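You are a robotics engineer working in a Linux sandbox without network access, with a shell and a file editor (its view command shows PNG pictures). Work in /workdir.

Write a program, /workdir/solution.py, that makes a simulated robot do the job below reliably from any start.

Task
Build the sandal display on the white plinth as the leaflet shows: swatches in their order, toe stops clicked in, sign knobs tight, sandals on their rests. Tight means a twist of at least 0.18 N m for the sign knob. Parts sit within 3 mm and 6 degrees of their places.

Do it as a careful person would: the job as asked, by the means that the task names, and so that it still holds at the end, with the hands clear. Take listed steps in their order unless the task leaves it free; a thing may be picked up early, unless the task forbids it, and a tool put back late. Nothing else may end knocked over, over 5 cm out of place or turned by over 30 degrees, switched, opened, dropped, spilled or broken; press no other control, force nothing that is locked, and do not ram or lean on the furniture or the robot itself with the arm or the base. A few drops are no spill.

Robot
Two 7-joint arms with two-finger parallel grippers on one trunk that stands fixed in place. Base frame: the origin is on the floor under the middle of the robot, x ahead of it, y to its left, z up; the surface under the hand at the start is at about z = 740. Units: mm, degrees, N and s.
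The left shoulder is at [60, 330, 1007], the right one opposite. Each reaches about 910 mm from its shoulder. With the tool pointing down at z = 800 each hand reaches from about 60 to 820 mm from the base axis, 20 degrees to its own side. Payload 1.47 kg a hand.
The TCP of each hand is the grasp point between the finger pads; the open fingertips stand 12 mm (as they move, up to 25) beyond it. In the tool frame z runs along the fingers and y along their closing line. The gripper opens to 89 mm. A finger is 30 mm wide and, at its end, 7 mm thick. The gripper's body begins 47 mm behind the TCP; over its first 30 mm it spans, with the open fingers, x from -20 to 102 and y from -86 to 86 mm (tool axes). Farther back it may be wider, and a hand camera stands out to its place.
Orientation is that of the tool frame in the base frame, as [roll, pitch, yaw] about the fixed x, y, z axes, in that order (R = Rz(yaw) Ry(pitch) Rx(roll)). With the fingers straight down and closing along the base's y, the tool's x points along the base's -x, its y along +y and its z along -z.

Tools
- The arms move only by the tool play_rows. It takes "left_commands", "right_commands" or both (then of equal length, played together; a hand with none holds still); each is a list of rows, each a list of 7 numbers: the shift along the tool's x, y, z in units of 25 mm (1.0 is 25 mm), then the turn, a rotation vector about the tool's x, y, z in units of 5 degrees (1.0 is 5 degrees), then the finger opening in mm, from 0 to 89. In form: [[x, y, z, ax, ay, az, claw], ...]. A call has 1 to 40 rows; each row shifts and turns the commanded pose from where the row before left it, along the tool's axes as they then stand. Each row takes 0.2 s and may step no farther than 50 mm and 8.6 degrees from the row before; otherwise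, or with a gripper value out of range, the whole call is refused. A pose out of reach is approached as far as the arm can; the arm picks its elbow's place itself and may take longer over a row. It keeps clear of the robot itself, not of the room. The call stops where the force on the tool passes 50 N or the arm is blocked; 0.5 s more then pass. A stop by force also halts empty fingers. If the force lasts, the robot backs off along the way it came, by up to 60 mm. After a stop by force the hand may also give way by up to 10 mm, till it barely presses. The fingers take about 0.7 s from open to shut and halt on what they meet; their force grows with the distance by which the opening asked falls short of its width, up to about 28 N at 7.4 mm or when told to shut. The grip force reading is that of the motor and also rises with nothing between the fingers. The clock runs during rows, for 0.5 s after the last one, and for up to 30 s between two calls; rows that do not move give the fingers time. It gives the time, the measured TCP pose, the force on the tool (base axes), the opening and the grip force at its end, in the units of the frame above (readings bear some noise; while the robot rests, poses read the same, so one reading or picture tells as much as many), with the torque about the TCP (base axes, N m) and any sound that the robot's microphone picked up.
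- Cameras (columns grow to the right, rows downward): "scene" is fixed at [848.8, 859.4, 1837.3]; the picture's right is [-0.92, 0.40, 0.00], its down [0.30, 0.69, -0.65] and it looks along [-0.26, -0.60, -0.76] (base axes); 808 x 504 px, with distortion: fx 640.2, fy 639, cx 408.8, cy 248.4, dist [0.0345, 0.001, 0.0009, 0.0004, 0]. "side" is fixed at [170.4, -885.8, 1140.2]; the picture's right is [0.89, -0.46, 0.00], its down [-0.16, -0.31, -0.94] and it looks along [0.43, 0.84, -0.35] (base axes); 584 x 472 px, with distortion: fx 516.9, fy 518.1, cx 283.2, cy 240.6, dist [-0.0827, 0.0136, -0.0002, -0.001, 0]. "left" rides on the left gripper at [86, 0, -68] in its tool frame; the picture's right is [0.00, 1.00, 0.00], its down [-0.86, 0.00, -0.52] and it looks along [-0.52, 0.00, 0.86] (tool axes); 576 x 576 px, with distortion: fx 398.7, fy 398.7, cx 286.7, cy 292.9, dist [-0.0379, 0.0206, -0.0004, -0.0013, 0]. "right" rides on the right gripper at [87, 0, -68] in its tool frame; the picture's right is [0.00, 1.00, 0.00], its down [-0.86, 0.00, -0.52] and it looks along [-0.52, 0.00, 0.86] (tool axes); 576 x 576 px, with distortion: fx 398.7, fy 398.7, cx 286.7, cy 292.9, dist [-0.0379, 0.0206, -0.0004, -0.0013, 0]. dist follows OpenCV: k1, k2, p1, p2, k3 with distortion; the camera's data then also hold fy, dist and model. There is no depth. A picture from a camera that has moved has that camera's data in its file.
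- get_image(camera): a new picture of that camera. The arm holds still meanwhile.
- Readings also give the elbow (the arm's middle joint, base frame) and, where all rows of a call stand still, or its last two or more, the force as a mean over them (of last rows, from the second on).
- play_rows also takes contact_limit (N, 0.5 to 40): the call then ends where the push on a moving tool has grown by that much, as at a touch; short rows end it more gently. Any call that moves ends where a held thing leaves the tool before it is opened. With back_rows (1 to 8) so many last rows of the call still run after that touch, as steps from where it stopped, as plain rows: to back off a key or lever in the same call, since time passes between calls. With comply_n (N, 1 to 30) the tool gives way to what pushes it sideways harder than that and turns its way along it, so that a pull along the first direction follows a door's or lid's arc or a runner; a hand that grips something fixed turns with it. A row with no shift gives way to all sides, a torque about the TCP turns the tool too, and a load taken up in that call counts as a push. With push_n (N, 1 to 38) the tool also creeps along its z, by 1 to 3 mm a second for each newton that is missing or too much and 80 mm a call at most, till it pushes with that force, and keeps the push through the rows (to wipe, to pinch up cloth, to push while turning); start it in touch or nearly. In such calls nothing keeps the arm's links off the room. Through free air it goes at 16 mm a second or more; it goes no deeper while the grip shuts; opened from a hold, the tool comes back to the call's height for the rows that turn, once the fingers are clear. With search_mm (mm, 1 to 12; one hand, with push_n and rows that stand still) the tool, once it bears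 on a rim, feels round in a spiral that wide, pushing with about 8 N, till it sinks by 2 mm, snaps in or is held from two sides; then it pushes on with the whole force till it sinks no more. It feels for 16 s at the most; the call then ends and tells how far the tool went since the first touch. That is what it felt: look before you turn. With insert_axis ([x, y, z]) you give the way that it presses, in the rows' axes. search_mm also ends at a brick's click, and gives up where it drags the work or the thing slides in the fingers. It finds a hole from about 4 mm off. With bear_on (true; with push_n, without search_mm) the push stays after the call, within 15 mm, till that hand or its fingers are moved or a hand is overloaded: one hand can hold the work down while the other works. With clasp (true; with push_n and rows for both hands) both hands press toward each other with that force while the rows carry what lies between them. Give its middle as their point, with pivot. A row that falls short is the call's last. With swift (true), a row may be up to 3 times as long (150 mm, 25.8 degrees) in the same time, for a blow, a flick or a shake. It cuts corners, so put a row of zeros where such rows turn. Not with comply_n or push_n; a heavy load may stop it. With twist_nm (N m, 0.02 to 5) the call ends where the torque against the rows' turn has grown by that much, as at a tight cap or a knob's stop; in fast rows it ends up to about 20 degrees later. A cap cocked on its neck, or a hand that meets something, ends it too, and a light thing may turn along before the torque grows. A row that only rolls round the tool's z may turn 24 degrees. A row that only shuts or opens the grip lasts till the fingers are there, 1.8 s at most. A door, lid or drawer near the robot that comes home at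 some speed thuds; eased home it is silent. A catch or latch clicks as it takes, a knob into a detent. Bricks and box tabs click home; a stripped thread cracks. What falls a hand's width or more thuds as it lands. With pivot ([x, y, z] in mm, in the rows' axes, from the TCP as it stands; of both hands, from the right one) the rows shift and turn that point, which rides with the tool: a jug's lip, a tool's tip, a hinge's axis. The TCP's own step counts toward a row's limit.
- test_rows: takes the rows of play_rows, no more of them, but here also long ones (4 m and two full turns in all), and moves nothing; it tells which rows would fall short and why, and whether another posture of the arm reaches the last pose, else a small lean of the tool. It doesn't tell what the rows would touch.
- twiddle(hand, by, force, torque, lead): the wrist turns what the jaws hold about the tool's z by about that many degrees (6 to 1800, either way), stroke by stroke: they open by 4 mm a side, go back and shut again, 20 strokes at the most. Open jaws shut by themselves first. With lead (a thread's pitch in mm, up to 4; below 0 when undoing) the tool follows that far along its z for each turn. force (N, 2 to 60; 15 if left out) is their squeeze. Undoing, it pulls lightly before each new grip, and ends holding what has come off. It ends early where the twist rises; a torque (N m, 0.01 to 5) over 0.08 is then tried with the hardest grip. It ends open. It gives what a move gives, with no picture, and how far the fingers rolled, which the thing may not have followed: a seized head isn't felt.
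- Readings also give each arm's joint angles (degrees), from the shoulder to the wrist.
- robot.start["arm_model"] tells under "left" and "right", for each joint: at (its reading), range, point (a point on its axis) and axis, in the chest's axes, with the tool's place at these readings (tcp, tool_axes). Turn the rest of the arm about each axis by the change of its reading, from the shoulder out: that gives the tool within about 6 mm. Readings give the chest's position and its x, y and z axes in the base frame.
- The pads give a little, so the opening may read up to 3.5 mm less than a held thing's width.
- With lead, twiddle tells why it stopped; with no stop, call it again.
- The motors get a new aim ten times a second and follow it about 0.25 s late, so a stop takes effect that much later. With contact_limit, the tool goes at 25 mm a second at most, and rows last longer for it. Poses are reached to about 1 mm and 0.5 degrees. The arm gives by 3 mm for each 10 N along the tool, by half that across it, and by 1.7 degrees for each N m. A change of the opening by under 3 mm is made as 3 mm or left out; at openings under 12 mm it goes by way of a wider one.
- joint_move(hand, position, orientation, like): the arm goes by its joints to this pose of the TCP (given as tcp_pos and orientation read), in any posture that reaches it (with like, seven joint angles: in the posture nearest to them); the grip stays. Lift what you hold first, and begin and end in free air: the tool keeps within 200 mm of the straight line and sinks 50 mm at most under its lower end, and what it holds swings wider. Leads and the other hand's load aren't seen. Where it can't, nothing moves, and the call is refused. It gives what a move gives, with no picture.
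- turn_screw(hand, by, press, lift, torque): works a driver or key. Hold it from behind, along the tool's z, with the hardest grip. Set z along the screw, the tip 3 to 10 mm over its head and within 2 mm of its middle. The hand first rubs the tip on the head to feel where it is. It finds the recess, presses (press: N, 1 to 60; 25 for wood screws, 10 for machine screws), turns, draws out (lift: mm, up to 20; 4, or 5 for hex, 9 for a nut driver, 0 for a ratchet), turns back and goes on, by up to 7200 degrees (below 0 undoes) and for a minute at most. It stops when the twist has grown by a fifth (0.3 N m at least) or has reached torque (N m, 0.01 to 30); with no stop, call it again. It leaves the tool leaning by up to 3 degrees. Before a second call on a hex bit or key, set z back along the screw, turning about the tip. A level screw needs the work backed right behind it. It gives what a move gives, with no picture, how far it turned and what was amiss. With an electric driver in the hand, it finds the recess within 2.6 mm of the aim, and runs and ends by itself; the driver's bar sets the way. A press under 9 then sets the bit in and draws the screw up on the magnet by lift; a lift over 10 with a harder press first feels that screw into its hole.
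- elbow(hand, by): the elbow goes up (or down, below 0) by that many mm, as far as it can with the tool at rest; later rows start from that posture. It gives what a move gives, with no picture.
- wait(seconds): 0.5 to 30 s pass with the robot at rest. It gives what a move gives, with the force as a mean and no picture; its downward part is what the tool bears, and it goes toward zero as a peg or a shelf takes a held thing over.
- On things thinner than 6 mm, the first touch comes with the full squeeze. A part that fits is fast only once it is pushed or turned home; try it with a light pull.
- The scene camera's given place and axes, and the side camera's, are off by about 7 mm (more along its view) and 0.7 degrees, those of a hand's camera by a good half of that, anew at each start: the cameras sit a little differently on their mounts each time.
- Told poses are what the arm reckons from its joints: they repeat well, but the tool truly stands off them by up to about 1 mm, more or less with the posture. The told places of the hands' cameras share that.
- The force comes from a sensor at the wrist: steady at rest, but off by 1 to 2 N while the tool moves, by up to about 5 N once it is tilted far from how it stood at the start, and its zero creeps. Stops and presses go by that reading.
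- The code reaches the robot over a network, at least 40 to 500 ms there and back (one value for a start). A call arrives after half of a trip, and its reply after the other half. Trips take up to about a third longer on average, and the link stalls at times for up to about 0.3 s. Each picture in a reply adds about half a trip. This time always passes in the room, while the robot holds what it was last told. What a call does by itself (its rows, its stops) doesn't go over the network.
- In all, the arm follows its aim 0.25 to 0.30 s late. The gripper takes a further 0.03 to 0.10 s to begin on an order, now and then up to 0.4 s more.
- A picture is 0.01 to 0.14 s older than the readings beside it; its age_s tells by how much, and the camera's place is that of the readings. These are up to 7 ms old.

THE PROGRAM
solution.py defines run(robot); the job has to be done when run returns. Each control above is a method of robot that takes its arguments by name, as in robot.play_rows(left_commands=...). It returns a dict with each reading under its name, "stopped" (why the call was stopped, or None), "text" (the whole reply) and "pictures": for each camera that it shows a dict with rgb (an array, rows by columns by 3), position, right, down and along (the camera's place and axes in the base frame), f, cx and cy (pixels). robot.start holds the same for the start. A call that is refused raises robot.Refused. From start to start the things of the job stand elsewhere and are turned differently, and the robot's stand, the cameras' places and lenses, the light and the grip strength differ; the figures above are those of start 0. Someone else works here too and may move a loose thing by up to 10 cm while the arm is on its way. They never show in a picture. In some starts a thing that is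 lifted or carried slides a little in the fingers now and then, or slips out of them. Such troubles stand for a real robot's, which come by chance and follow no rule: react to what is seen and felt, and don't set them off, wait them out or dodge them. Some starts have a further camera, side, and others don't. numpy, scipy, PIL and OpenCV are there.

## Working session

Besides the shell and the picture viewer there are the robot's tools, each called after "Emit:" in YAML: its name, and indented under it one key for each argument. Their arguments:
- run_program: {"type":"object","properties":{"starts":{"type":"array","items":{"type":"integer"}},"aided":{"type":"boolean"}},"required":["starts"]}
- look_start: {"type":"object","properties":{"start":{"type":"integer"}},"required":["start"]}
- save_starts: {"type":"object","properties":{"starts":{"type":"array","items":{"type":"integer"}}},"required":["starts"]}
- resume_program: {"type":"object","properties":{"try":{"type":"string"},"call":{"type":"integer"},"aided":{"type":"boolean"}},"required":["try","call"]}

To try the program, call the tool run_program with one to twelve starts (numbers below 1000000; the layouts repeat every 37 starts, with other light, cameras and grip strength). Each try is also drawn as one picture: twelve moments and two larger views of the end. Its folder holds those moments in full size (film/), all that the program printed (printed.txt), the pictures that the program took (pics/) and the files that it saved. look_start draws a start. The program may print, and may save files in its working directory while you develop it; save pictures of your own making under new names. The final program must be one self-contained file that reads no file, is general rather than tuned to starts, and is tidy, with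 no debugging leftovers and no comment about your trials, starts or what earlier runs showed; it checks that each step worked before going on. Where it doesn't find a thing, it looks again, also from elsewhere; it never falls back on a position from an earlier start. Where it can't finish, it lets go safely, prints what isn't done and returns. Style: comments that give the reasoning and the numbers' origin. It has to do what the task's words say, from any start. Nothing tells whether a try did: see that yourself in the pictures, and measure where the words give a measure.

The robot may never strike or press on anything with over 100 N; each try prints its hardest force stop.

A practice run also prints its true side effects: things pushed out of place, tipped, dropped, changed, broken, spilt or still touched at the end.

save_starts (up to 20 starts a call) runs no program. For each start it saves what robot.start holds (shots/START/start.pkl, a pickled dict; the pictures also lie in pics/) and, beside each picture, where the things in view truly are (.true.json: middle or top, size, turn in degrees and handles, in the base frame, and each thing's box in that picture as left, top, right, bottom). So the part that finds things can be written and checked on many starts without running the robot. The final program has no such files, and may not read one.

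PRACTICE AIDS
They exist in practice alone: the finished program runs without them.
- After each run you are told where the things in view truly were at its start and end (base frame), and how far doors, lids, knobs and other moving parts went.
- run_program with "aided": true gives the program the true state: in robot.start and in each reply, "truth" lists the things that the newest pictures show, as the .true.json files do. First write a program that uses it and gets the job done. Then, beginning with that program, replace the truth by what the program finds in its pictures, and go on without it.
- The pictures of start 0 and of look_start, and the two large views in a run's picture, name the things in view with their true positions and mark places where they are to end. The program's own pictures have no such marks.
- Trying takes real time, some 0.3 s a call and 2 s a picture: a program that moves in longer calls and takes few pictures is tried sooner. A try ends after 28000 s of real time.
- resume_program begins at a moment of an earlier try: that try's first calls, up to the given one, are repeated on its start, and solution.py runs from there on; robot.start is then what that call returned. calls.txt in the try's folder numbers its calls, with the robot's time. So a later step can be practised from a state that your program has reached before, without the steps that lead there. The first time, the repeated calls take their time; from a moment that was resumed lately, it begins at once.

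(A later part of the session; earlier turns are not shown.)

View /workdir/runs/040_start332/film.png

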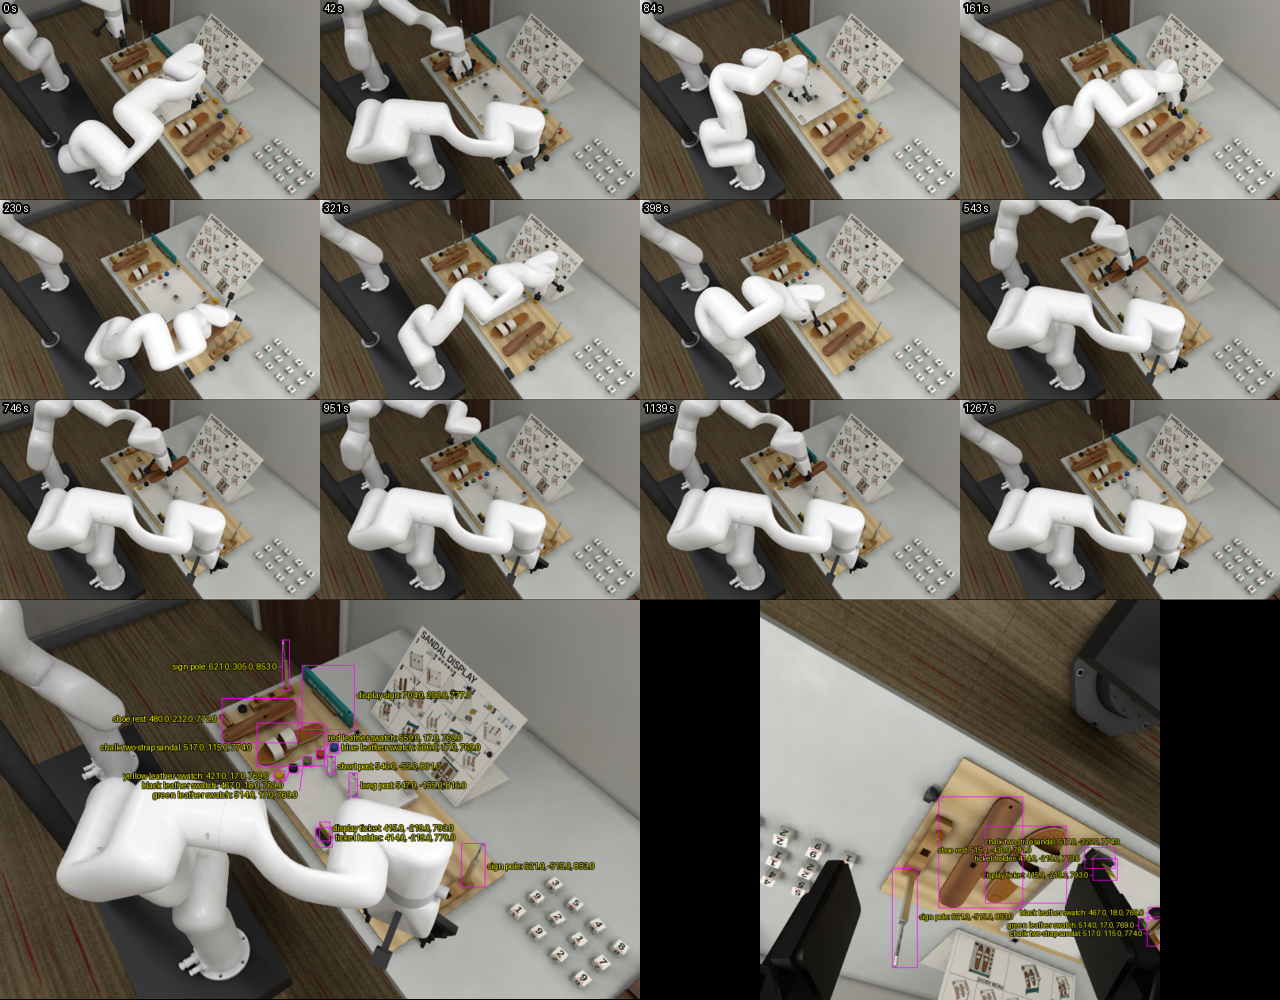

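```bash
cd /workdir; ls runs/040_start332/pics/*.png | wc -l; ls runs/040_start332/pics/*.png | tail -70 | xargs -n1 basename | tr '\n' ' '; grep -n "" runs/040_start332/calls.txt | sed -n '1,5p'; wc -l runs/040_start332/calls.txt; cat src/i_porter.py
```

```text
131
308_right.png 317_right.png 320_right.png 323_right.png 327_right.png 331_right.png 338_right.png 345_right.png 349_right.png 356_right.png 366_right.png 370_right.png 376_left.png 379_left.png 384_left.png 393_left.png 403_left.png 405_left.png 408_right.png 422_left.png 424_left.png 428_right.png 449_left.png 456_left.png 459_left.png 463_left.png 466_left.png 469_left.png 474_left.png 485_left.png 494_left.png 496_left.png 500_right.png 510_left.png 512_left.png 515_right.png 537_left.png 543_left.png 547_left.png 554_left.png 563_left.png 565_left.png 568_right.png 581_left.png 598_left.png 606_left.png 609_left.png 612_left.png 616_left.png 619_left.png 624_left.png 632_left.png 641_left.png 644_left.png 647_right.png 660_left.png 662_left.png 665_right.png 686_left.png 691_left.png 695_left.png 702_left.png 713_left.png 715_left.png 718_right.png 731_left.png 733_left.png 737_right.png 757_left.png 766_left.png 1:1 1.7 s test_rows
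2:2 5.3 s play_rows
3:3 6.7 s elbow
4:4 6.8 s test_rows
5:5 9.0 s play_rows
713 runs/040_start332/calls.txt


# ----------------------------------------------------------------------------------------------
# Carrying: choosing a grip that suits both ends of the way, picking up, and setting in.
# ----------------------------------------------------------------------------------------------

APPROACH = 45.0        # back along the fingers; from there the hand camera has the part in mid-picture
HOVER = 14.0           # between a carried part and the mouth of its seat
TOUCH = 3.5            # N; the force reading wavers by up to 2 N while the tool moves


class Place:
    """Where a part is to go: equally good poses in a frame, or on another part, its base.

    It goes in along its z by depth. Where it is wobbly, rubbing round on the rim would shift the seat
    or swivel the part in the fingers; where it yields, not even a touch is felt. A fine fit is only
    tried from upright. settles is how the part sinks when it is let go, and lean how many degrees it
    may then be off (the task allows 6)."""

    onward, in_air = 0.0, False

    def __init__(self, poses, depth=0.0, base=None, frame=np.eye(4), wobbly=False, yields=False, fine=False,
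                 settles=np.eye(4), lean=5.5):
        self.poses, self.depth, self.base, self.frame = poses, depth, base, frame
        self.wobbly, self.yields, self.fine, self.settles, self.lean = wobbly, yields, fine, settles, lean

    def goals(self):
        return (self.base.pose if self.base else self.frame) @ self.poses

    def has(self, part):
        """The task allows 3 mm. In a seat, all that counts is that the part is down in it."""
        goal = self.goals()[0] @ self.settles
        off, turn = part.miss(goal)
        if self.depth and part.turns == 4:     # a thin bar's turn shows poorly, and its square socket sets it
            turn = angle(part.pose[:3, 2], goal[:3, 2])
        proud = (part.middle() - apply(goal, part.shape.middle))[2]
        log('miss', part.name, round(off, 1), round(proud, 1), round(turn, 1), truth_error(part))  #DEV
        return off < (4.5 if self.depth else 2.8) and proud < np.clip(0.55 * self.depth, 2.5, 4) and turn < self.lean


class Stopover(Place):
    """Poses at which a part can be gripped anew: lying somewhere, or in mid-air by the other hand.

    onward is what the rest of the way then costs, for each arm that brings it, pose and grip."""

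    def __init__(self, poses, onward=0.0, in_air=False):
        super().__init__(poses)
        self.onward, self.in_air = onward, in_air


def stand_off(arm, tools, hand, obstacles):
    """For each tool pose, the shift to where it is approached from, and whether that is free.

    That is back along the fingers, or straight up where the arm cannot reach so far back."""
    back = -APPROACH * tools[:, :3, 2]
    back[np.isinf(Posture(arm.shoulder, shifted(tools, back)).strain())] = APPROACH * Z
    gaps, strain = arm.room(shifted(tools, back), hand, obstacles)
    return back, (gaps > 2.5) & np.isfinite(strain)


class Prices:
    """For each pose of a part and each of some grips: the tool's pose, heading and stand-off, how far
    the fingers can open there, and a cost in seconds. slacks are openings beyond the part, with costs."""

    def __init__(self, arm, holds, tools, slacks, obstacles):
        self.tools = tools
        widths, size = np.array([grip.width for grip in holds]), self.tools.shape[:2]
        posture = Posture(arm.shoulder, self.tools.reshape(-1, 4, 4))
        self.heading = arm.bearing(self.tools[..., :3, 3]) + posture.roll.reshape(size)
        self.cost, self.opening, self.back = np.full(size, np.inf), np.zeros(size), np.zeros(size + (3,))
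        strain = posture.strain().reshape(size)
        for width, (slack, extra) in itertools.product(set(widths), slacks):
            todo = np.isfinite(strain) & (self.tools[..., 2, 2] < 0.1) & (widths == width) & np.isinf(self.cost)
            gaps = np.zeros(size)
            gaps[todo] = arm.room(self.tools[todo], hand_boxes(width, width + slack), obstacles)[0]
            todo &= gaps > 1.8
            self.back[todo], free = stand_off(arm, self.tools[todo], hand_boxes(width + slack), obstacles)
            self.cost[todo] = np.where(free, (extra + 8 * strain + 2 * ramp(gaps, 6, 1.8))[todo], np.inf)
            self.opening[todo] = width + slack

    def like(self, i, k):
        """Which entries have the tool turned within 25 degrees of that entry's."""
        return np.einsum('...ij,ij', self.tools[..., :3, :3], self.tools[i, k, :3, :3]) > 1 + 2 * np.cos(np.radians(25))


class Errand:
    """One planned pick and place."""

    def __init__(self, arm, part, grip, opening, way, back, place, choice):
        self.arm, self.part, self.grip, self.opening, self.way, self.back = arm, part, grip, opening, way, back
        self.place, self.choice = place, choice


def way_in(goal, depth):
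    """The direction out of a seat; on a flat top that is simply up."""
    return goal[:3, 2] if depth else Z


def cheapest(costs, count):
    order = np.argsort(costs)[:count]
    return order[np.isfinite(costs[order])]


class Porter(Bench):
    def taking(self, part, poses, holds):
        """Each arm's prices for gripping the part at some poses."""
        tools = poses[:, None] @ np.array([grip.tool for grip in holds])
        holding = [grown(arm.own_boxes(), 10) for arm in self.arms if arm.part]
        obstacles, slacks = np.vstack([self.surroundings([part])] + holding), ((16, 0), (8, 4), (5, 10))
        return [Prices(arm, holds, tools, () if arm.part else slacks, obstacles) for arm in self.arms]

    def giving(self, part, place, holds):
        """Each arm's prices for setting the part in, and for each goal the shift to where it hovers first."""
        tools = place.goals()[:, None] @ np.array([grip.tool for grip in holds])
        above = np.array([way_in(goal, place.depth) for goal in place.goals()]) * (place.depth + HOVER)
        giving = [Prices(arm, holds, tools, ((10, 0),), self.surroundings([part])) for arm in self.arms]
        for arm, prices in zip(self.arms, giving):
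            hovering = Posture(arm.shoulder, shifted(tools, above[:, None]).reshape(-1, 4, 4))
            prices.cost += 4 * hovering.strain().reshape(tools.shape[:2]) + [grip.cost for grip in holds]
        return giving, above

    def plan(self, part, place, limit=np.inf):
        """The cheapest errand that brings a part to a place, or None."""
        as_it_lies = isinstance(place, Stopover) and abs(angle(place.poses[0, :3, 2], Z) - part.tilt()) < 45
        starts, holds = part.pose @ part.alike(), part.grips + (part.rough_grips if as_it_lies else [])
        taking, (giving, above) = self.taking(part, starts, holds), self.giving(part, place, holds)
        # The hand turns by 40 degrees a second, and a change of arms takes a few seconds.
        total = np.array([(a.cost + np.abs(a.heading - arm.stance().heading) / 80 + 4 * self.parked(arm))[:, None]
                          + b.cost + np.abs(a.heading[:, None] - b.heading) / 40
                          for arm, a, b in zip(self.arms, taking, giving)]) + place.onward
        for attempt in range(16):
            side, i, j, k = np.unravel_index(total.argmin(), total.shape)
            if not total[side, i, j, k] < limit:
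                return None
            arm, grip, opening = self.use(self.arms[side]), holds[k], taking[side].opening[i, k]
            if attempt == 8:
                self.unwind(arm)
            pick, put, back = taking[side].tools[i, k], giving[side].tools[j, k], taking[side].back[i, k]
            tries = 200 if attempt > 2 else 0
            way = self.way_to(arm, shifted(pick, back), opening, tries)
            log('plan', part.name, arm.name, round(total[side, i, j, k], 1), 'grip', grip.width, grip.tool[:3, 3], round(angle(grip.tool[:3, 2], -Z)), 'open', opening, 'headings', round(taking[side].heading[i, k]), round(giving[side].heading[j, k]), 'way', bool(way))  #DEV
            if not way:
                total[side] += 6 * taking[side].like(i, k)[:, None]
                total[side, i, :, k] = np.inf
            elif self.can_carry(arm, part, grip, way, pick, put, above[j], tries):
                part.pose = starts[i]
                return Errand(arm, part, grip, opening, way, back, place, j)
            else:
                total[side] += 6 * giving[side].like(j, k)
                total[side, i, j, k] = np.inf
        return None

    def can_carry(self, arm, part, grip, way, pick, put, above, tries):
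        obstacles = self.surroundings([part]) if self.other(arm).part else self.obstacles(arm, [part])
        hand = np.vstack([hand_boxes(grip.width), moved(part.shape.boxes, inverse(grip.tool))])
        lift = self.lift_needed(arm, pick, hand, obstacles)
        passed = np.array([shifted(pick, (way[-1].p - pick[:3, 3]) / 2),
                           shifted(put, above / 2), backed(put, APPROACH / 2)])
        if lift is None or arm.room(passed, hand_boxes(grip.width + 8), obstacles)[0].min() < 1.5:
            log('  no lift or passage', lift)  #DEV
            return False
        down = Stance.near(pick, way[-1].heading)
        for hover in arm.stances(shifted(put, above)):
            ends = down.at(down.p + Z * lift), hover, hand, hand, obstacles
            onward = arm.route(*ends) or arm.detour(*ends, tries)
            # While the other hand still holds the part, test_rows would find that arm in the way.
            if onward and arm.reaches(way + [down] + ([] if self.other(arm).part else onward + [hover.at(put[:3, 3])])):
                return True
        log('  no onward', bool(onward))  #DEV
        return False

    @staticmethod
    def lift_needed(arm, tool, hand, obstacles):
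        """How far the hand must rise till its load is out of any hole and clear of its neighbours."""
        heights = np.arange(15, 140, 5.0)
        clear = arm.room(shifted(tool, heights[:, None] * Z), hand, obstacles)[0] >= 7
        return heights[clear.argmax()] if clear.any() else None

    def resting_poses(self, part, lie, goal):
        """Poses of all headings at up to three free, flat spots on the way to the goal.

        A part that is laid on its side may be let go 5 mm early, which leaves room for the fingertips."""
        body = (corners(part.shape.boxes).reshape(-1, 3) - part.shape.middle) @ lie.T
        long, wide = np.abs(body[:, :2]).max(0)
        x, y = np.mgrid[-150:320:15, -450:451:15].reshape(2, -1)
        floor, turns = floor_height(x, y), spin(np.arange(0, 360, 15)[:, None] * Z)
        rim = np.vstack([oblong(long * share + 8, wide + 8, 0) for share in (0.5, 1)]) @ np.swapaxes(turns, 1, 2)
        under_rim = floor_height(x[:, None, None] + rim[..., 0], y[:, None, None] + rim[..., 1])
        flat, spots = (under_rim == floor[:, None, None]).all(2), self.kit @ pose(np.c_[x, y, floor][:, None], turns)
        # Room is wanted above for the hand, and lower down from the row of wells and from the recess.
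        hollows = np.vstack([box((-140, 75), (108, 136), (0, 6)), box((-145, -119), (-140, -88), (0, 6))])
        around, room = self.surroundings([part]), np.zeros(flat.shape)
        layers = ((30, 110), around), ((4, 30), np.vstack([around[FLOORS:], moved(hollows, self.kit)]))
        room[flat] = np.minimum(*(clearance(moved(box((-long, long), (-wide, wide), heights), spots[flat]), obstacles)
                                  for heights, obstacles in layers))
        points, ends = spots[:, 0, :3, 3], (part.middle(), goal[:3, 3])
        far = np.max([np.linalg.norm(points - self.arms[int(end[1] < 0)].shoulder, axis=1) for end in ends], axis=0)
        away = [np.linalg.norm(points - end, axis=1) for end in ends]
        cost = (np.where(away[0] > 40, np.maximum(far, 560) + 0.2 * sum(away), np.inf)[:, None]
                - np.where(room > 10, 8 * room, -np.inf))
        poses = []
        for _ in range(3):
            apart = np.linalg.norm(points - points[cost.min(1).argmin()], axis=1)[:, None]
            near = np.where(apart < 35, cost, np.inf)
            poses += [spots[i, k] for k, i in enumerate(near.argmin(0)) if np.isfinite(near[i, k])]
            cost = np.where(apart < 70, np.inf, cost)
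        height = 5 * (lie[2, 2] < 0.5) - body[:, 2].min()
        return np.reshape(poses, (-1, 4, 4)) @ pose(Z * height, lie) @ pose(-part.shape.middle)

    def last_grips(self, part, place, slant=0):
        """For each arm, the best 20 of the grips with at least that slant that can set the part in, and their costs."""
        slanted = np.array([angle(grip.tool[:3, 2], -Z) >= slant for grip in part.grips])
        costs = [np.where(slanted, prices.cost.min(0), np.inf) for prices in self.giving(part, place, part.grips)[0]]
        return [([part.grips[k] for k in cheapest(cost, 20)], cost[cheapest(cost, 20)]) for cost in costs]

    def lying_stopover(self, part, place):
        """Where a bar, which does not stand by itself, can be laid so that it can be taken at a slant."""
        poses = self.resting_poses(part, spin(Y * 90), place.goals()[0])
        poses = poses[:, None] @ pose(R=spin([UP, Z * 180]))
        onward = np.full(len(poses), np.inf)
        for side, (holds, costs) in enumerate(self.last_grips(part, place, 40)):
            if holds:
                prices = self.taking(part, shifted(poses, -5 * Z).reshape(-1, 4, 4), holds)[side]
                onward = np.minimum(onward, (prices.cost + costs).reshape(len(poses), -1).min(1))
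        return Stopover(poses.reshape(-1, 4, 4), np.repeat(onward, 2)[:, None])

    def meeting(self, part, place):
        """Poses in mid-air, tried at random, in which the other hand can take the part as it needs it."""
        def strains(arm, tools):
            strain = Posture(arm.shoulder, tools.reshape(-1, 4, 4)).strain().reshape(tools.shape[:-2])
            return np.where(tools[..., 2, 2] < 0.05, 8 * strain + 2 * tools[..., 2, 2], np.inf)
< truncated lines 239-295 >
...and.arm, errand.part, errand.grip
        arm.follow(errand.way, errand.opening)
        planned, part.sure, view = part.pose, False, self.snap(arm)
        unloaded = arm.read('contact_force')[2]
        if not self.confirm(part, view, IN_A_HAND if self.other(arm).part else STANDING):
            # Where a part has gone, none of its edges show. A few may only mean a poor background.
            part.missed += 1
            if part.missed < 2 or fit(part.shape, planned, [view], self.things([part]), STANDING)[1] < part.proof / 2:
                raise Trouble(f'the {part.name} is not where it was')
        off, turn = part.miss(planned)
        if off > 6 or turn > 8:
            raise Trouble(f'the {part.name} has moved')
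        tool = part.pose @ grip.tool
        arm.settle(shifted(tool, errand.back), 1.0)
        if not arm.straight_to(tool, mm=6, contact_limit=6)['stopped']:
            arm.settle(tool, 0.8)
        elif np.linalg.norm((arm.tool() - tool)[:3, 3]) > 2.5:
            self.withdraw(arm)
            raise Trouble(f'the fingers met something at the {part.name}')
        arm.grip(0)
        log('gripped', part.name, arm.width(), grip.width, truth_error(part))  #DEV
        # The pads centre the part and turn it square; along them it stays where it was.
        arm.part, arm.span = part, np.clip(arm.width() + 1, 12, grip.width + 3) if grip.rough else grip.width
        arm.held = pose((inverse(arm.tool()) @ tool)[:3, 3] * (1, 0, 1)) @ inverse(grip.tool)
        if not arm.holds():
            self.let_go(arm, errand.opening)
            raise Trouble(f'the fingers did not get the {part.name}')
        return unloaded

    def pick(self, errand):
        arm, part = errand.arm, errand.part
        unloaded = self.close_in(errand)
        taken_from, part.pose, part.missed = arm.tool() @ arm.held, None, 0
        lift = self.lift_needed(arm, arm.tool(), arm.hand(), self.obstacles(arm)) or 60.0
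        source = Place(taken_from[None], max(lift - 12, 0) if angle(taken_from[:3, 2], Z) < 8 else 0)
        arm.fallback, arm.seats = (source, 0), [taken_from] if source.depth else []
        if arm.shift(Z * lift, mm=12)['stopped'] or not arm.holds():
            raise Trouble(f'the {part.name} did not come along')
        log('  load', unloaded - arm.read('contact_force')[2])  #DEV
        if unloaded - arm.read('contact_force')[2] > 5:        # no part weighs half as much
            arm.straight_to(taken_from @ inverse(arm.held), mm=4)
            self.let_go(arm, errand.opening)
            raise Trouble(f'the {part.name} is wedged and lifts what it stands in')

    def pass_on(self, errand, place):
        """Hold the part out to the other hand; returns that hand's errand."""
        giver, part = errand.arm, errand.part
        self.go(giver, errand.place.goals()[errand.choice] @ inverse(giver.held))
        self.check_hold(giver, self.snap(giver))
        part.pose = giver.tool() @ giver.held
        errand = self.plan(part, place)
        if not errand:
            raise Trouble(f'the other hand cannot take the {part.name} over')
        self.close_in(errand)
        errand.arm.fallback, errand.arm.seats = (place, errand.choice), []
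        self.let_go(giver, giver.span + 10)
        with contextlib.suppress(Trouble):     # the other hand may get away even if this one has to stay
            self.park(giver)
        part.pose = None
        return errand

    def check_hold(self, arm, view):
        """See whether the held part has slid down or swivelled between the pads, and if so, refit it.

        The hand camera sees it from one side only, so only a change that shows across the line of sight
        counts. Returns whether the picture bears out how the part is thought to sit."""
        part, before, across = arm.part, view.tool @ arm.held, view.tool[:3, 1]
        if not arm.holds():
            raise Trouble(f'the {part.name} has slipped out')
        down = unit(across * across[2] - Z)
        axes = np.c_[np.cross(across, down), across, down]
        firm_share = fit(part.shape, before, [view], (), (0.3, 0.3, 0.3, 0.3, 0.4, 0.3), (6, 4, 3, 2, 2), axes)[1]
        sliding = (0.3, 0.3, 4, 0.3, 3, 0.3)
        free, share, length = fit(part.shape, before, [view], (), sliding, (24, 16, 10, 5, 3, 2, 2), axes)
        sunk = (apply(free, part.shape.middle) - apply(before, part.shape.middle)) @ down
        log('in hand', part.name, round(firm_share, 2), round(share, 2), round(length), 'sunk', round(sunk, 1), round(across @ spin_of(free[:3, :3] @ before[:3, :3].T), 1), truth_error(part, before), truth_error(part, free))  #DEV
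        show(part, free, view, self, 'hand %.2f' % share)  #DEV
        DEV['views'][-1]['held'] = (part.name, arm.held) if 'DEV' in globals() else 0  #DEV
        if length > 60 and share > max(0.5, firm_share + 0.17):
            points = part.shape.points[visible_edges(part.shape, free, view, ())[0]]
            old, new = apply(before, points), apply(free, points)
            shown = np.sqrt((np.cross(new - old, unit(old - view.eye)) ** 2).sum(1).mean())
            if shown > max(1.5 if sunk > 0 else 3, abs(sunk) / 2.3):
                log('  SLID', shown)  #DEV
                arm.held = inverse(view.tool) @ free
                return True
        return firm_share > 0.36

    def inspect_hold(self, arm):
        """Find out how a long part sits in the hand, with a second picture from the other hand, taken side on."""
        arm.shift(Z * 25, mm=12)
        part, other, tool, views = arm.part, self.other(arm), arm.tool(), [self.snap(arm)]
        across, before = tool[:3, 1], tool @ arm.held

        def side_on(sight, tools):
            return 0.3 * np.minimum(angle(sight, across - 0.6 * Z), angle(sight, -across - 0.6 * Z))

        part.pose = before
        with contextlib.suppress(Trouble):
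            views.append(self.look(other, *framing(part.shape, before), side_on, [part], leans=(-35, -20, -5, 60, 75)))
        with contextlib.suppress(Trouble):
            self.park(other)
        part.pose, pads, things = None, apply(tool, Z * 12), self.things([part])
        starts = [shifted(turned(before, spin(across * swivel + np.cross(across, Z) * cant), pads), -Z * sunk)
                  for sunk, swivel, cant in itertools.product((0, 8, 16, 24), (0, 10, -10), (0, 6, -6))]
        T, share, _ = best_fit(part.shape, starts, views, things, (5, 5, 8, 6, 6, 3), (20, 12, 8, 5, 3, 2, 2))
        firm_share = fit(part.shape, before, views, things, (0.7, 0.7, 0.7, 0.3, 0.3, 0.3), (4, 3, 2, 2))[1]
        log('inspect', part.name, round(firm_share, 2), round(share, 2), truth_error(part, before), truth_error(part, T))  #DEV
        for view in views: show(part, T, view, self, 'inspect %.2f' % share)  #DEV
        if len(views) == 2 and share > max(part.proof, firm_share + 0.08):
            arm.held = inverse(tool) @ T

    def put(self, arm, place, choice):
        """Carry the held part to a place, set it in and let go."""
        part = arm.part
        arm.seats = arm.seats[:1] + ([place.goals()[0]] if place.depth else [])

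        def aim():
            goal = place.goals()[choice]
            return goal @ inverse(arm.held), way_in(goal, place.depth)

        def hover():
            tool, axis = aim()
            return shifted(tool, axis * (place.depth + HOVER))

        self.go(arm, hover())
        for attempt in range(3):
            view = self.snap(arm)
            doubtful = not self.check_hold(arm, view) or attempt == 1
            if place.base:
                view.others = np.vstack([view.others, moved(part.shape.boxes, view.tool @ arm.held)])
                self.confirm(place.base, view, place.base.play)
            if doubtful and place.depth and part.shape.size.max() > 60:
                self.inspect_hold(arm)
                self.go(arm, hover())
            # A part may have slid in the fingers unseen, so it counts as in once it is well down.
            # The look after letting go decides, and a closer one if there is any doubt.
            short = self.lower(arm, *aim(), place)
            if short < (min(0.55 * place.depth, 7) if place.depth else 9):
                self.let_go(arm, arm.span + 10)
                part.pose = place.goals()[choice] @ place.settles
                part.sure = short < 1.6 and part.tilt() < 30 and self.confirm(part, self.snap(arm), more=0.14)
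                return
            arm.straight_to(hover(), mm=12)
        raise Trouble(f'the {part.name} does not go into its place')

    def lower(self, arm, tool, axis, place):
        """Bring the tool down along the axis to a pose, feeling for the mouth of the seat.

        Returns how far the part stays short of its seat."""
        def short():
            return (arm.tool() - tool)[:3, 3] @ axis

        def descend(to, mm, limit=TOUCH):
            arm.shift(axis * (to - short()), mm, contact_limit=limit)
            if not arm.holds():
                raise Trouble(f'the {arm.part.name} has slipped out')

        def enters():
            descend(0 if place.yields else depth - 6, 1.5)
            log('  touch', round(short(), 1), 'of', depth, (arm.tool() - tool)[:3, 3], arm.read('contact_force'))  #DEV
            return short() < depth - 3 and not (place.yields and self.toe_height(arm, place.base) < level - 1.3)

        def allow_for_slide():
            """A touch above the mouth is on its rim: the part has slid down in the fingers by so much."""
            slid = short() - depth
            if slid > 1:
                log('  slid by touch', slid)  #DEV
                arm.held = shifted(arm.held, -slid * axis @ tool[:3, :3])
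                tool[:3, 3] += slid * axis

        depth = place.depth
        if arm.straight_to(shifted(tool, axis * (depth + 4)), mm=8, contact_limit=6)['stopped']:
            allow_for_slide()
        arm.settle(shifted(tool, axis * (depth + 4)))
        level = self.toe_height(arm, place.base) if place.yields else None
        entered = enters() or not depth
        allow_for_slide()
        if place.wobbly:
            # Taps in rings, 1.1 mm apart: somewhat less than the play of the pins in their holes.
            taps = list(np.vstack([ring(1.1 * k, 0, count=6 * k) for k in (1, 2, 3, 4)]) @ spin(swing(Z, axis)).T)
            while taps and not entered:
                arm.shift(axis * (depth + 2.5 - short()))
                arm.settle(shifted(tool, axis * (depth + 2.5) + taps.pop(0)))
                entered = enters()
            if not entered:
                return depth
        elif not entered:
            # A chamfer leads the part in if the hand gives way; the spiral might drag the loose board.
            arm.press(-axis, 8, comply_n=2)
            log('  give', round(short(), 1), (arm.tool() - tool)[:3, 3])  #DEV
            if short() > depth - 3:
                arm.press(-axis, 9, search_mm=4)
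                log('  search', round(short(), 1), (arm.tool() - tool)[:3, 3])  #DEV
        if depth > 6 and 1.5 < short() < depth - 3:
            descend(-3, 4 if depth > 12 else 1.5, 5)
            if short() > min(0.55 * depth, 7):
                arm.press(-axis, 11, search_mm=1.5)
        log('  seated', round(short(), 1), (arm.tool() - tool)[:3, 3], arm.read('contact_force'))  #DEV
        return short()

    def pinch(self, part, T):
        """Shut the fingers on a part as if it were at that pose, which sets it straight in its seat."""
        seen, part.pose = part.pose, T
        errand = self.plan(part, Place(T[None]))
        if not errand:
            part.pose = seen
            return False
        arm, tool = errand.arm, part.pose @ errand.grip.tool
        arm.follow(errand.way, errand.opening)
        arm.straight_to(tool, mm=6, contact_limit=6)
        arm.settle(tool)
        arm.grip(0)
        arm.grip(errand.opening)
        self.withdraw(arm)
        return True

    def toe_height(self, arm, base):
        """A rest's toe gives way to 2 N, so only a picture tells that a pin has missed its hole."""
        view = self.snap(arm)
        view.others = np.vstack([view.others, moved(arm.part.shape.boxes, view.tool @ arm.held)])
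        nodding = (0.2, 0.5, 1, 0.5, 3, 1)
        T, share, _ = fit(base.shape, base.pose, [view], self.things([base]), nodding, (16, 10, 5, 3, 2, 2))
        log('  toe', round(share, 2), apply(T, TOE_HOLE) - apply(base.pose, TOE_HOLE))  #DEV
        show(base, T, view, self, 'toe %.2f' % share)  #DEV
        if share < base.proof:
            raise Trouble(f'the {base.name} is not where it was')
        return apply(T, TOE_HOLE)[2]

    def let_go(self, arm, opening):
        arm.part.pose, arm.part = arm.tool() @ arm.held, None
        arm.grip(max(opening, 14))             # under 12 mm the fingers go by way of a wider opening
        self.withdraw(arm)

    @staticmethod
    def withdraw(arm):
        tool = arm.tool()
        arm.straight_to(shifted(tool, stand_off(arm, tool[None], arm.hand(), ())[0][0]), mm=20)

    def recover(self):
        """After trouble: put back what is still held, and note where anything else was lost."""
        for arm in self.arms:
            if arm.part and arm.holds():
                with contextlib.suppress(Trouble):
                    self.use(arm)
                    arm.part.pose = None
                    arm.shift(Z * (self.lift_needed(arm, arm.tool(), arm.hand(), self.obstacles(arm)) or 30), mm=12)
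                    self.put(arm, *arm.fallback)
                log('could not put back') if arm.part else 0  #DEV
            if arm.part:
                part, at = arm.part, apply(arm.tool() @ arm.held, arm.part.shape.middle)
                if arm.holds():
                    arm.shift(Z * -300, mm=5, contact_limit=TOUCH)
                self.let_go(arm, arm.span + 16)
                part.lose(at, arm.seats)

    def bring(self, part, place):
        """Find a part, carry it to its place and see it there; after any trouble, look and try again."""
        regripped, failures = False, 0
        for _ in range(12):
            try:
                if not part.sure:
                    self.locate(part)
                if place.has(part):
                    return
                errand = self.next_errand(part, place, regripped)
                self.pick(errand)
                if errand.place.in_air:
                    errand = self.pass_on(errand, place)
                self.put(errand.arm, errand.place, errand.choice)
                regripped = part.tilt() < 10
            except Trouble as trouble:
                print(f'Setback: {trouble}.')
                log('TROUBLE', trouble)  #DEV
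                self.recover()
                failures += 3 if isinstance(trouble, Lost) else 1
                if failures > 5:
                    raise
                if failures % 2 == 0:
                    self.check_plinth()
                    part.sure = False
        raise Trouble(f'the {part.name} does not stay in its place')
```

```bash
cd /workdir; cat src/j_builder.py src/z_run.py
```

```text
# ----------------------------------------------------------------------------------------------
# Building: the leaflet's steps, with the two-handed press of a toe stop and the turning of a knob.
# ----------------------------------------------------------------------------------------------

SIDES = {1: 'left', -1: 'right'}
POST_HEIGHT = {1: 55.0, -1: 85.0}      # the leaflet has the short post on the left
SLOT_DEPTH = 11.0
IN_SLOT = pose(Z * (26 - SLOT_DEPTH))
SIGN_Z, ROD_TOP = 134.5, 205.0         # on the poles' shoulders
KNOB_Z, THREAD = 190.5, 6.0            # a knob's foot when tight, and how far it is screwed down (pitch 1 mm)
SAG = pose((-0.6, 0, 1.3), spin(Y * -5))       # a rest hangs toe down by the play of its tenon
SANDAL_X = 3.5
STOP_PROUD = 0.6                       # a toe stop's shoulder over the rest before it clicks
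TIGHT = 0.24                           # N m: the 0.18 asked for, and the torque reading's scatter twice over


class Builder(Porter):
    def __init__(self, robot):
        super().__init__(robot)
        self.swatches = {colour: swatch(colour) for colour in PRINTED}
        self.holder, self.ticket, self.sign = holder(), ticket(), sign()
        self.posts = {1: post('short post', POST_HEIGHT[1]), -1: post('long post', POST_HEIGHT[-1])}
        self.rests, self.stops, self.poles, self.knobs = (
            {side: make(f'{word} {name}') for side, word in SIDES.items()}
            for make, name in ((rest, 'shoe rest'), (stop, 'toe stop'), (pole, 'sign pole'), (knob, 'sign knob')))
        self.sandals = {side: sandal(f'{word} sandal', side) for side, word in SIDES.items()}
        groups = (self.swatches, self.posts, self.rests, self.stops, self.poles, self.knobs, self.sandals)
        self.parts = [self.holder, self.ticket, self.sign] + [part for group in groups for part in group.values()]
        self.order = []

    def steps(self):
        """The leaflet's steps in their order, as words and what does them."""
        steps = [('finding the plinth and the parts, and reading the leaflet', self.take_stock)]
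        steps += [(f'swatch {k + 1} of 5', functools.partial(self.set_swatch, k)) for k in range(len(WELLS))]
        steps += [('ticket holder', self.set_holder), ('ticket', self.set_ticket)]
        for words, work in (('post', self.set_post), ('shoe rest', self.set_rest), ('toe stop', self.set_stop),
                            ('sign pole', self.set_pole), ('sign', None), ('sign knob', self.set_knob),
                            ('sandal', self.set_sandal)):
            steps += [(f'{word} {words}', functools.partial(work, side)) for side, word in SIDES.items()] if work else [
                (words, self.set_sign)]
        return steps + [('seeing that no jolt has tipped the ticket', self.set_ticket)]

    def take_stock(self):
        views = self.find_kit()
        # These come standing in their racks; each is looked at before it is gripped.
        racked = [(self.ticket, pose((-144.5, 406, -13), spin(Y * 4)))]
        for side in SIDES:
            racked += [(self.posts[side], pose((20, side * RACK_Y, -14))),
                       (self.poles[side], pose((75, side * RACK_Y, -14))),
                       (self.stops[side], pose((-35, side * RACK_Y, 6))),
                       (self.rests[side], pose((-9.9, side * PEG_Y, -3), spin(Y * -3.5)))]
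        for part, T in racked:
            part.pose, part.sure = self.kit @ T, True
        for group in ([*self.sandals.values(), self.sign],
                      [part for part in self.swatches.values() if part.colour != 'black'],
                      [self.holder, self.swatches['black'], *self.knobs.values()]):
            self.spot(group, views)
        leftward = [0 if part.pose is None else part.pose[1, 3] - self.kit[1, 3] for part in self.knobs.values()]
        if leftward[0] < leftward[1]:
            self.knobs[1].pose, self.knobs[-1].pose = self.knobs[-1].pose, self.knobs[1].pose
        self.unseen = self.unseen[:0]
        self.order = self.read_leaflet()

    def on_plinth(self, part, x, y, z, depth, **options):
        return Place(pose((x, y, z)) @ part.alike(), depth, frame=self.kit, **options)

    def set_swatch(self, k):
        part = self.swatches[self.order[k]]
        self.bring(part, self.on_plinth(part, *WELLS[k], -SEAT_DEPTH, SEAT_DEPTH))

    def set_holder(self):
        self.bring(self.holder, self.on_plinth(self.holder, *RECESS, -SEAT_DEPTH, SEAT_DEPTH, fine=True))

    def set_ticket(self):
        """The ticket keeps its print toward the robot, as it has in its stand.

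        The slot's play lets it lean by 7 degrees, and any lean creeps that far; upright, it stands by itself."""
        base, aside = self.holder, 0.0
        # The holder sits level in its recess, though pictures tell its tilt only to about 2 degrees.
        level = turned(base.pose, spin(swing(base.pose[:3, 2], Z)), base.middle())
        base.pose = max(level @ base.alike(), key=lambda T: T[:3, 0] @ self.kit[:3, 0])
        for _ in range(10):
            self.bring(self.ticket, Place(IN_SLOT[None], SLOT_DEPTH, base, lean=9))
            lean = self.ticket_lean()
            if lean is None:
                self.ticket.sure = False
            elif abs(lean) < 2.5:
                return
            else:
                # Its foot is at the slot's other side. Summing up also takes out a steady error of the arm's.
                aside = np.clip(aside - 0.07 * lean, -2, 2)
                self.pinch(self.ticket, base.pose @ shifted(IN_SLOT, X * aside))
        raise Trouble('the ticket does not stay upright')

    def ticket_lean(self):
        """How many degrees the ticket leans away from the robot, by a look along its slot; None if it isn't there."""
        card, base = self.ticket, self.holder

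        def edge_on(sight, tools):
            return 40 * np.abs(sight @ base.pose[:3, 0]) + 0.1 * angle(sight, -Z)

        view = self.look(self.use(self.nearer(card.middle())), *framing(card.shape, card.pose), edge_on, [card, base])
        self.confirm(base, view, base.play)
        upright, things = base.pose @ IN_SLOT, self.things([card])
        pivot = apply(upright, Z * SLOT_DEPTH / 2)
        starts = [turned(upright, spin(upright[:3, 1] * lean), pivot) for lean in (0, 3.5, -3.5, 7, -7)]
        T, share, _ = best_fit(card.shape, starts, [view], things, (0.4, 1.5, 0.2, 0.2, 1.5, 0.5), (5, 3, 2, 2))
        lean = np.degrees(apply(inverse(upright) @ T, Z * 42)[0] / (42 - SLOT_DEPTH / 2))
        log('ticket lean', lean, share, truth_error(card, T))  #DEV
        show(card, T, view, self, 'lean %.1f' % lean)  #DEV
        return lean if share > 0.2 else None   # seen edge on, few of its edges show

    def set_post(self, side):
        self.bring(self.posts[side], self.on_plinth(self.posts[side], 0, side * POST_Y, 0, 22.5))

    def rest_place(self, side):
        return self.on_plinth(self.rests[side], 0, side * POST_Y, POST_HEIGHT[side], 18, settles=SAG)

    def set_rest(self, side):
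        self.rests[side].play = (1.5, 1.5, 0.3, 1, 0.7, 5)
        self.bring(self.rests[side], self.rest_place(side))

    def set_stop(self, side):
        part, base, snaps = self.stops[side], self.rests[side], self.link.snaps
        # Of the pin's 7.8 mm, 4.5 are put in; that keeps it up, and it drops the rest of its way by itself.
        loose = Place(pose(TOE_HOLE + Z * 3.3) @ part.alike(), 4.5, base, wobbly=True, yields=True, lean=15,
                      settles=pose(Z * (STOP_PROUD - 3.3)))
        for _ in range(3):
            self.bring(part, loose)
            if self.link.snaps == snaps:
                self.click(part, base, self.rest_place(side).goals()[0])
            if self.link.snaps > snaps:
                self.square(base, self.rest_place(side))
                part.pose = base.pose @ pose(TOE_HOLE)
                return
            part.sure = False
        raise Trouble(f'the {part.name} does not click in')

    def fingertip_poses(self, arm, point, normal, leans, obstacles):
        """Poses in which the shut fingers touch a point of a face with their lowest edge, the easiest first."""
        rolls, leans = np.reshape(np.meshgrid(np.arange(-165, 166, 15), leans), (2, -1))
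        axes = tool_axes(arm.bearing(point) + rolls, leans)
        tips = oblong(15, 7, fingertip(0)) @ np.swapaxes(axes, 1, 2)
        heights = tips @ normal
        touching = heights < heights.min(1, keepdims=True) + 2
        contact = (tips * touching[..., None]).sum(1) / touching.sum(1, keepdims=True)
        tools = pose(point - contact + normal * (contact @ normal - heights.min(1))[:, None], axes)
        gaps, strain = np.stack([arm.room(shifted(tools, Z * up), hand_boxes(0), obstacles)
                                 for up in (8, APPROACH)], axis=1)
        cost = np.where(gaps.min(0) > 4, 10 * strain.max(0) + 0.1 * np.abs(leans) + np.abs(rolls) / 60, np.inf)
        return [(cost[k], tools[k]) for k in np.argsort(cost) if np.isfinite(cost[k])]

    def pressing_poses(self, stop_top, heel, normal, without):
        """Which arm presses and which holds down, and their poses: the easiest pairs that keep clear of each other."""
        pairs, around = [], self.surroundings(without)
        for presser in self.arms:
            helper = self.other(presser)
            for cost, tool in self.fingertip_poses(presser, stop_top, Z, (0,), around)[:10]:
                taken = [grown(presser.body(shifted(tool, Z * up), hand_boxes(0)), 20) for up in (0, 30)]
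                obstacles = np.vstack([around] + taken)
                for more, other in self.fingertip_poses(helper, heel, normal, (0, 15, 25, 35, -15, -25), obstacles)[:2]:
                    pairs.append((cost + more, presser, tool, helper, other))
        return [pair[1:] for pair in sorted(pairs, key=lambda pair: pair[0])]

    def click(self, part, base, level):
        """Press a toe stop home. The toe hangs free, so the other hand holds the heel down meanwhile."""
        level = pose(level[:3, 3], spin(Z * yaw_of(base.pose)))
        top, heel = apply(level, [TOE_HOLE + Z * (STOP_HEIGHT + STOP_PROUD), (90, 0, rest_top(90))])
        normal = level[:3, :3] @ spin(Y * -REST_SLOPE) @ Z
        for presser, tool, helper, other in self.pressing_poses(top, heel, normal, [part, base])[:8]:
            with contextlib.suppress(Trouble):
                self.use(presser)
                self.go(presser, shifted(tool, Z * 30), 0.0)
                self.go(helper, shifted(other, Z * 30), 0.0)
                break
            log('  click poses', 'failed')  #DEV
        else:
            raise Trouble(f'the hands find no room to press the {part.name} in')
        hands, homes = (presser, helper), [shifted(tool, Z * 1.5), other]
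        helper.straight_to(other, mm=2.5)
        helper.settle(other)
        presser.straight_to(homes[0], mm=6, contact_limit=TOUCH)
        presser.settle(pose((*tool[:2, 3], presser.tool()[2, 3]), tool[:3, :3]))
        zeros, aimed, snaps = [arm.read('contact_force')[2] for arm in hands], np.zeros((2, 3)), self.link.snaps

        def both(shifts, count):
            rows = {f'{arm.name}_commands': arm.shift_rows(by / count, np.inf) * count + arm.still(2)
                    for arm, by in zip(hands, shifts)}
            return self.link.call('play_rows', **rows)['stopped']

        # Each arm gives by about 0.6 mm for each newton, and sideways too. The steps make up for
        # that, so that the rest stays level. The robot would break off at 50 N.
        for _ in range(24):
            forces = [arm.read('contact_force')[2] - zero for arm, zero in zip(hands, zeros)]
            if self.link.snaps > snaps or forces[0] > 39:
                log('  press', np.round(forces, 1), [(arm.tool() - home)[:3, 3] for arm, home in zip(hands, homes)], self.link.snaps - snaps, presser.width())  #DEV
                break
            shifts = 0.7 * np.array([(home - arm.tool())[:3, 3] for arm, home in zip(hands, homes)])
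            shifts[0, 2] = -2.5
            shifts[1, 2] = np.clip(shifts[1, 2] - 2.0 * (forces[0] > 1.5), -4, 1) * (forces[1] < 42)
            aimed += shifts
            if both(shifts, 2):
                aimed[:] = 0
                break
        both(-aimed + [Z * 4, Z * 0.01], 8)
        presser.straight_to(shifted(tool, Z * 30))
        helper.shift(Z * 14, mm=2)
        helper.straight_to(shifted(other, Z * 30))
        self.park(helper)

    def square(self, part, place):
        """Turn a rest straight on its post, if need be, by shutting the fingers on it."""
        for _ in range(3):
            points = apply(part.pose, [(-130, 0, 5), (0, 0, 26), (90, 0, 42)])
            arm = self.use(self.nearer(part.middle()))
            if not self.confirm(part, self.look(arm, points, 290, from_new_side([], 0), [part]), part.play):
                raise Trouble(f'the {part.name} is no longer on its post')
            askew = wrap(yaw_of(part.pose) - yaw_of(self.kit))
            log('askew', askew, truth_error(part))  #DEV
            if abs(askew) < 1.2 or not self.pinch(part, place.goals()[0] @ place.settles):
                break
        if not place.has(part):
            raise Trouble(f'the {part.name} stays askew')

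    def set_pole(self, side):
        self.check_plinth()
        self.bring(self.poles[side], self.on_plinth(self.poles[side], POLE_X, side * POLE_Y, 0, 27, wobbly=True))

    def set_sign(self):
        self.sign.play = (1.5, 1.5, 0.2, 0.2, 1, 0.7)
        self.bring(self.sign, self.on_plinth(self.sign, POLE_X, 0, SIGN_Z, ROD_TOP - SIGN_Z, wobbly=True))

    def set_knob(self, side):
        part, (x, y, _) = self.knobs[side], self.sight_pole(side)
        depth = ROD_TOP - KNOB_Z - THREAD
        self.bring(part, self.on_plinth(part, x, y, KNOB_Z + THREAD, depth, wobbly=True, fine=True))
        self.tighten(part)

    def sight_pole(self, side):
        """Where a pole's rod is, in the kit's frame. A picture from the front tells its y, one from the side its x."""
        part, views = self.poles[side], []
        T = self.kit @ pose((POLE_X, side * POLE_Y, 0))
        points = apply(T, [Z * ROD_TOP, Z * (SIGN_Z - 40)])
        arm = self.use(self.nearer(points[0]))
        for slant in (X, -side * Y):
            views.append(self.look(arm, points, 230, lambda sight, tools: 0.4 * angle(sight, 0.7 * slant - Z),
                                   [part, self.sign], leans=(-35, -20, 0, 20, 40, 55)))
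        seen, share, _ = fit(part.shape, T, views, self.things([part]), (2, 2, 0.2, 0.15, 0.15, 3), (8, 5, 3, 2, 2))
        log('rod', share, apply(inverse(T) @ seen, Z * ROD_TOP), [view.camera[:3, 2] for view in views], truth_error(part, seen))  #DEV
        for view in views: show(part, seen, view, self, 'rod %.2f' % share)  #DEV
        if share > 0.25:
            part.pose = seen
        return apply(inverse(self.kit) @ part.pose, Z * ROD_TOP)

    def stroke_for(self, part):
        """An arm over a knob, and the stroke that it has: the tool's pose at its start, and its angle.

        Where the knob is too far for an upright hand, the hand leans and circles round it."""
        foot, obstacles = part.pose[:3, 3], self.surroundings([part, self.sign])
        rolls = np.arange(160, -161, -8)
        arms = sorted(self.arms, key=lambda arm: abs(arm.shoulder[1] - foot[1]))
        for lean, arm in itertools.product((0, 10, 20, 30, 38), arms):
            axes = tool_axes(arm.bearing(foot) + rolls, lean)
            tools = pose(foot + Z * (4.5 + 15 * np.sin(np.radians(lean))) - fingertip(27) * axes[..., 2], axes)
            posture = Posture(arm.shoulder, tools)
            free = arm.room(shifted(tools, Z * -THREAD), hand_boxes(27, 37), obstacles)[0] > 1.8
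            free &= (posture.stretch < 632) & (np.abs(posture.roll) < 165)
            runs = [list(run) for good, run in itertools.groupby(range(len(rolls)), free.__getitem__) if good]
            run = max(runs, key=len, default=[])
            while len(run) > 11:
                way = self.way_to(self.use(arm), backed(tools[run[0]], APPROACH), 37.0)
                if way and arm.reaches(way + [Stance.near(tools[k], way[-1].heading + rolls[k] - rolls[run[0]])
                                              for k in run[::3] + run[-1:]]):
                    arm.follow(way, 37.0)
                    log('stroke', arm.name, lean, rolls[run[0]], rolls[run[-1]])  #DEV
                    return arm, tools[run[0]], float(rolls[run[0]] - rolls[run[-1]])
                run = run[2:-2]
        raise Trouble(f'no hand can turn the {part.name}')

    def tighten(self, part):
        """Screw a knob down, stroke by stroke, and then ease it on till the wrist feels it tight."""
        arm, start, stroke = self.stroke_for(part)
        before = part.pose
        if not self.confirm(part, self.snap(arm), (2, 2, 0.3, 0.2, 0.2, 1)):
            raise Trouble(f'the {part.name} is no longer on its rod')
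        centre, start = part.pose[:3, 3], shifted(start, (part.pose - before)[:3, 3] * (1, 1, 0))

        def turn(degrees, per_row, still=1, **options):
            here, count = arm.tool(), max(1, int(np.ceil(abs(degrees) / per_row)))
            poses = np.array([turned(here, spin(Z * degrees * k / count), centre) for k in range(1, count + 1)])
            return arm.play(rows_through(here, poses, arm.opening) + arm.still(still), **options)

        def twist():
            return (arm.read('ft_torque') + np.cross(arm.tool()[:3, 3] - centre, arm.read('contact_force')) / 1000)[2]

        def gone():
            return heading - arm.stance().heading

        arm.straight_to(start, mm=6, contact_limit=6)
        heading, total, felt, drifts = arm.stance().heading, 0.0, [], []

        def tight():
            """Two readings show it, or the pads have been slipping for a while at a lesser twist that will do."""
            return len(felt) > 1 and (np.mean(felt[-2:]) > TIGHT or np.sum(np.array(felt) > TIGHT - 0.04) > 14)

        while not tight() and total < 360 * (THREAD + 3):
            arm.settle(shifted(start, Z * -min(total / 360, THREAD)), 0.6)
            arm.play(arm.still(3))
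            zero = twist()
            arm.grip(0)
            if not -4 < arm.width() - 27 < 2:
                break
            seated = bool(felt) or bool(turn(-stroke, ROW_DEGREES, twist_nm=0.1)['stopped'])
            log('  stroke', round(total), round(gone()), round(twist() - zero, 3), arm.read('contact_force'), (arm.tool() - start)[:3, 3], seated)  #DEV
            if not seated:                     # the reading drifts as a leaning hand circles
                drifts.append((twist() - zero) / stroke)
            while seated and not tight() and gone() < stroke - 4:
                turn(-4, 4, still=3)
                felt.append(twist() - zero - np.median(drifts or [0]) * gone())
            log('  ease', round(gone()), np.round(np.array(felt) * 100).astype(int).tolist()) if seated else 0  #DEV
            if np.sum(felt[-3:]) < 3 * 0.06 and np.max(felt, initial=0) < 0.15:
                felt = []                      # something else had stopped the stroke
            total += gone()
            arm.grip(37)
            if not tight():
                turn(gone(), 24, swift=True)
        arm.grip(37)
        self.withdraw(arm)
        part.pose = shifted(part.pose, Z * -THREAD)
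        if not tight():
            raise Trouble(f'the {part.name} does not get tight')
        print(f'The {part.name} is tight, at {np.mean(felt[-2:]):.2f} N m after {total / 360:.1f} turns.')

    def set_sandal(self, side):
        """The leaflet's plan has the middle of the sandal over the post."""
        on_slope = pose((SANDAL_X, 0, rest_top(SANDAL_X)), spin(Y * -REST_SLOPE))
        self.bring(self.sandals[side], Place(on_slope[None], base=self.rests[side]))

    def clear_hands(self):
        for work in [self.recover] + [functools.partial(self.park, arm) for arm in self.arms]:
            try:
                work()
            except Trouble as trouble:
                print(f'While taking the hands away: {trouble}.')


def run(robot):
    builder = Builder(robot)
    steps = builder.steps()
    try:
        while steps:
            steps[0][1]()
            steps.pop(0)
    except Trouble as trouble:
        print(f'Stopped: {trouble}. Not done: {", ".join(words for words, _ in steps)}.')
    else:
        print('The sandal display is built.')
    builder.clear_hands()
```

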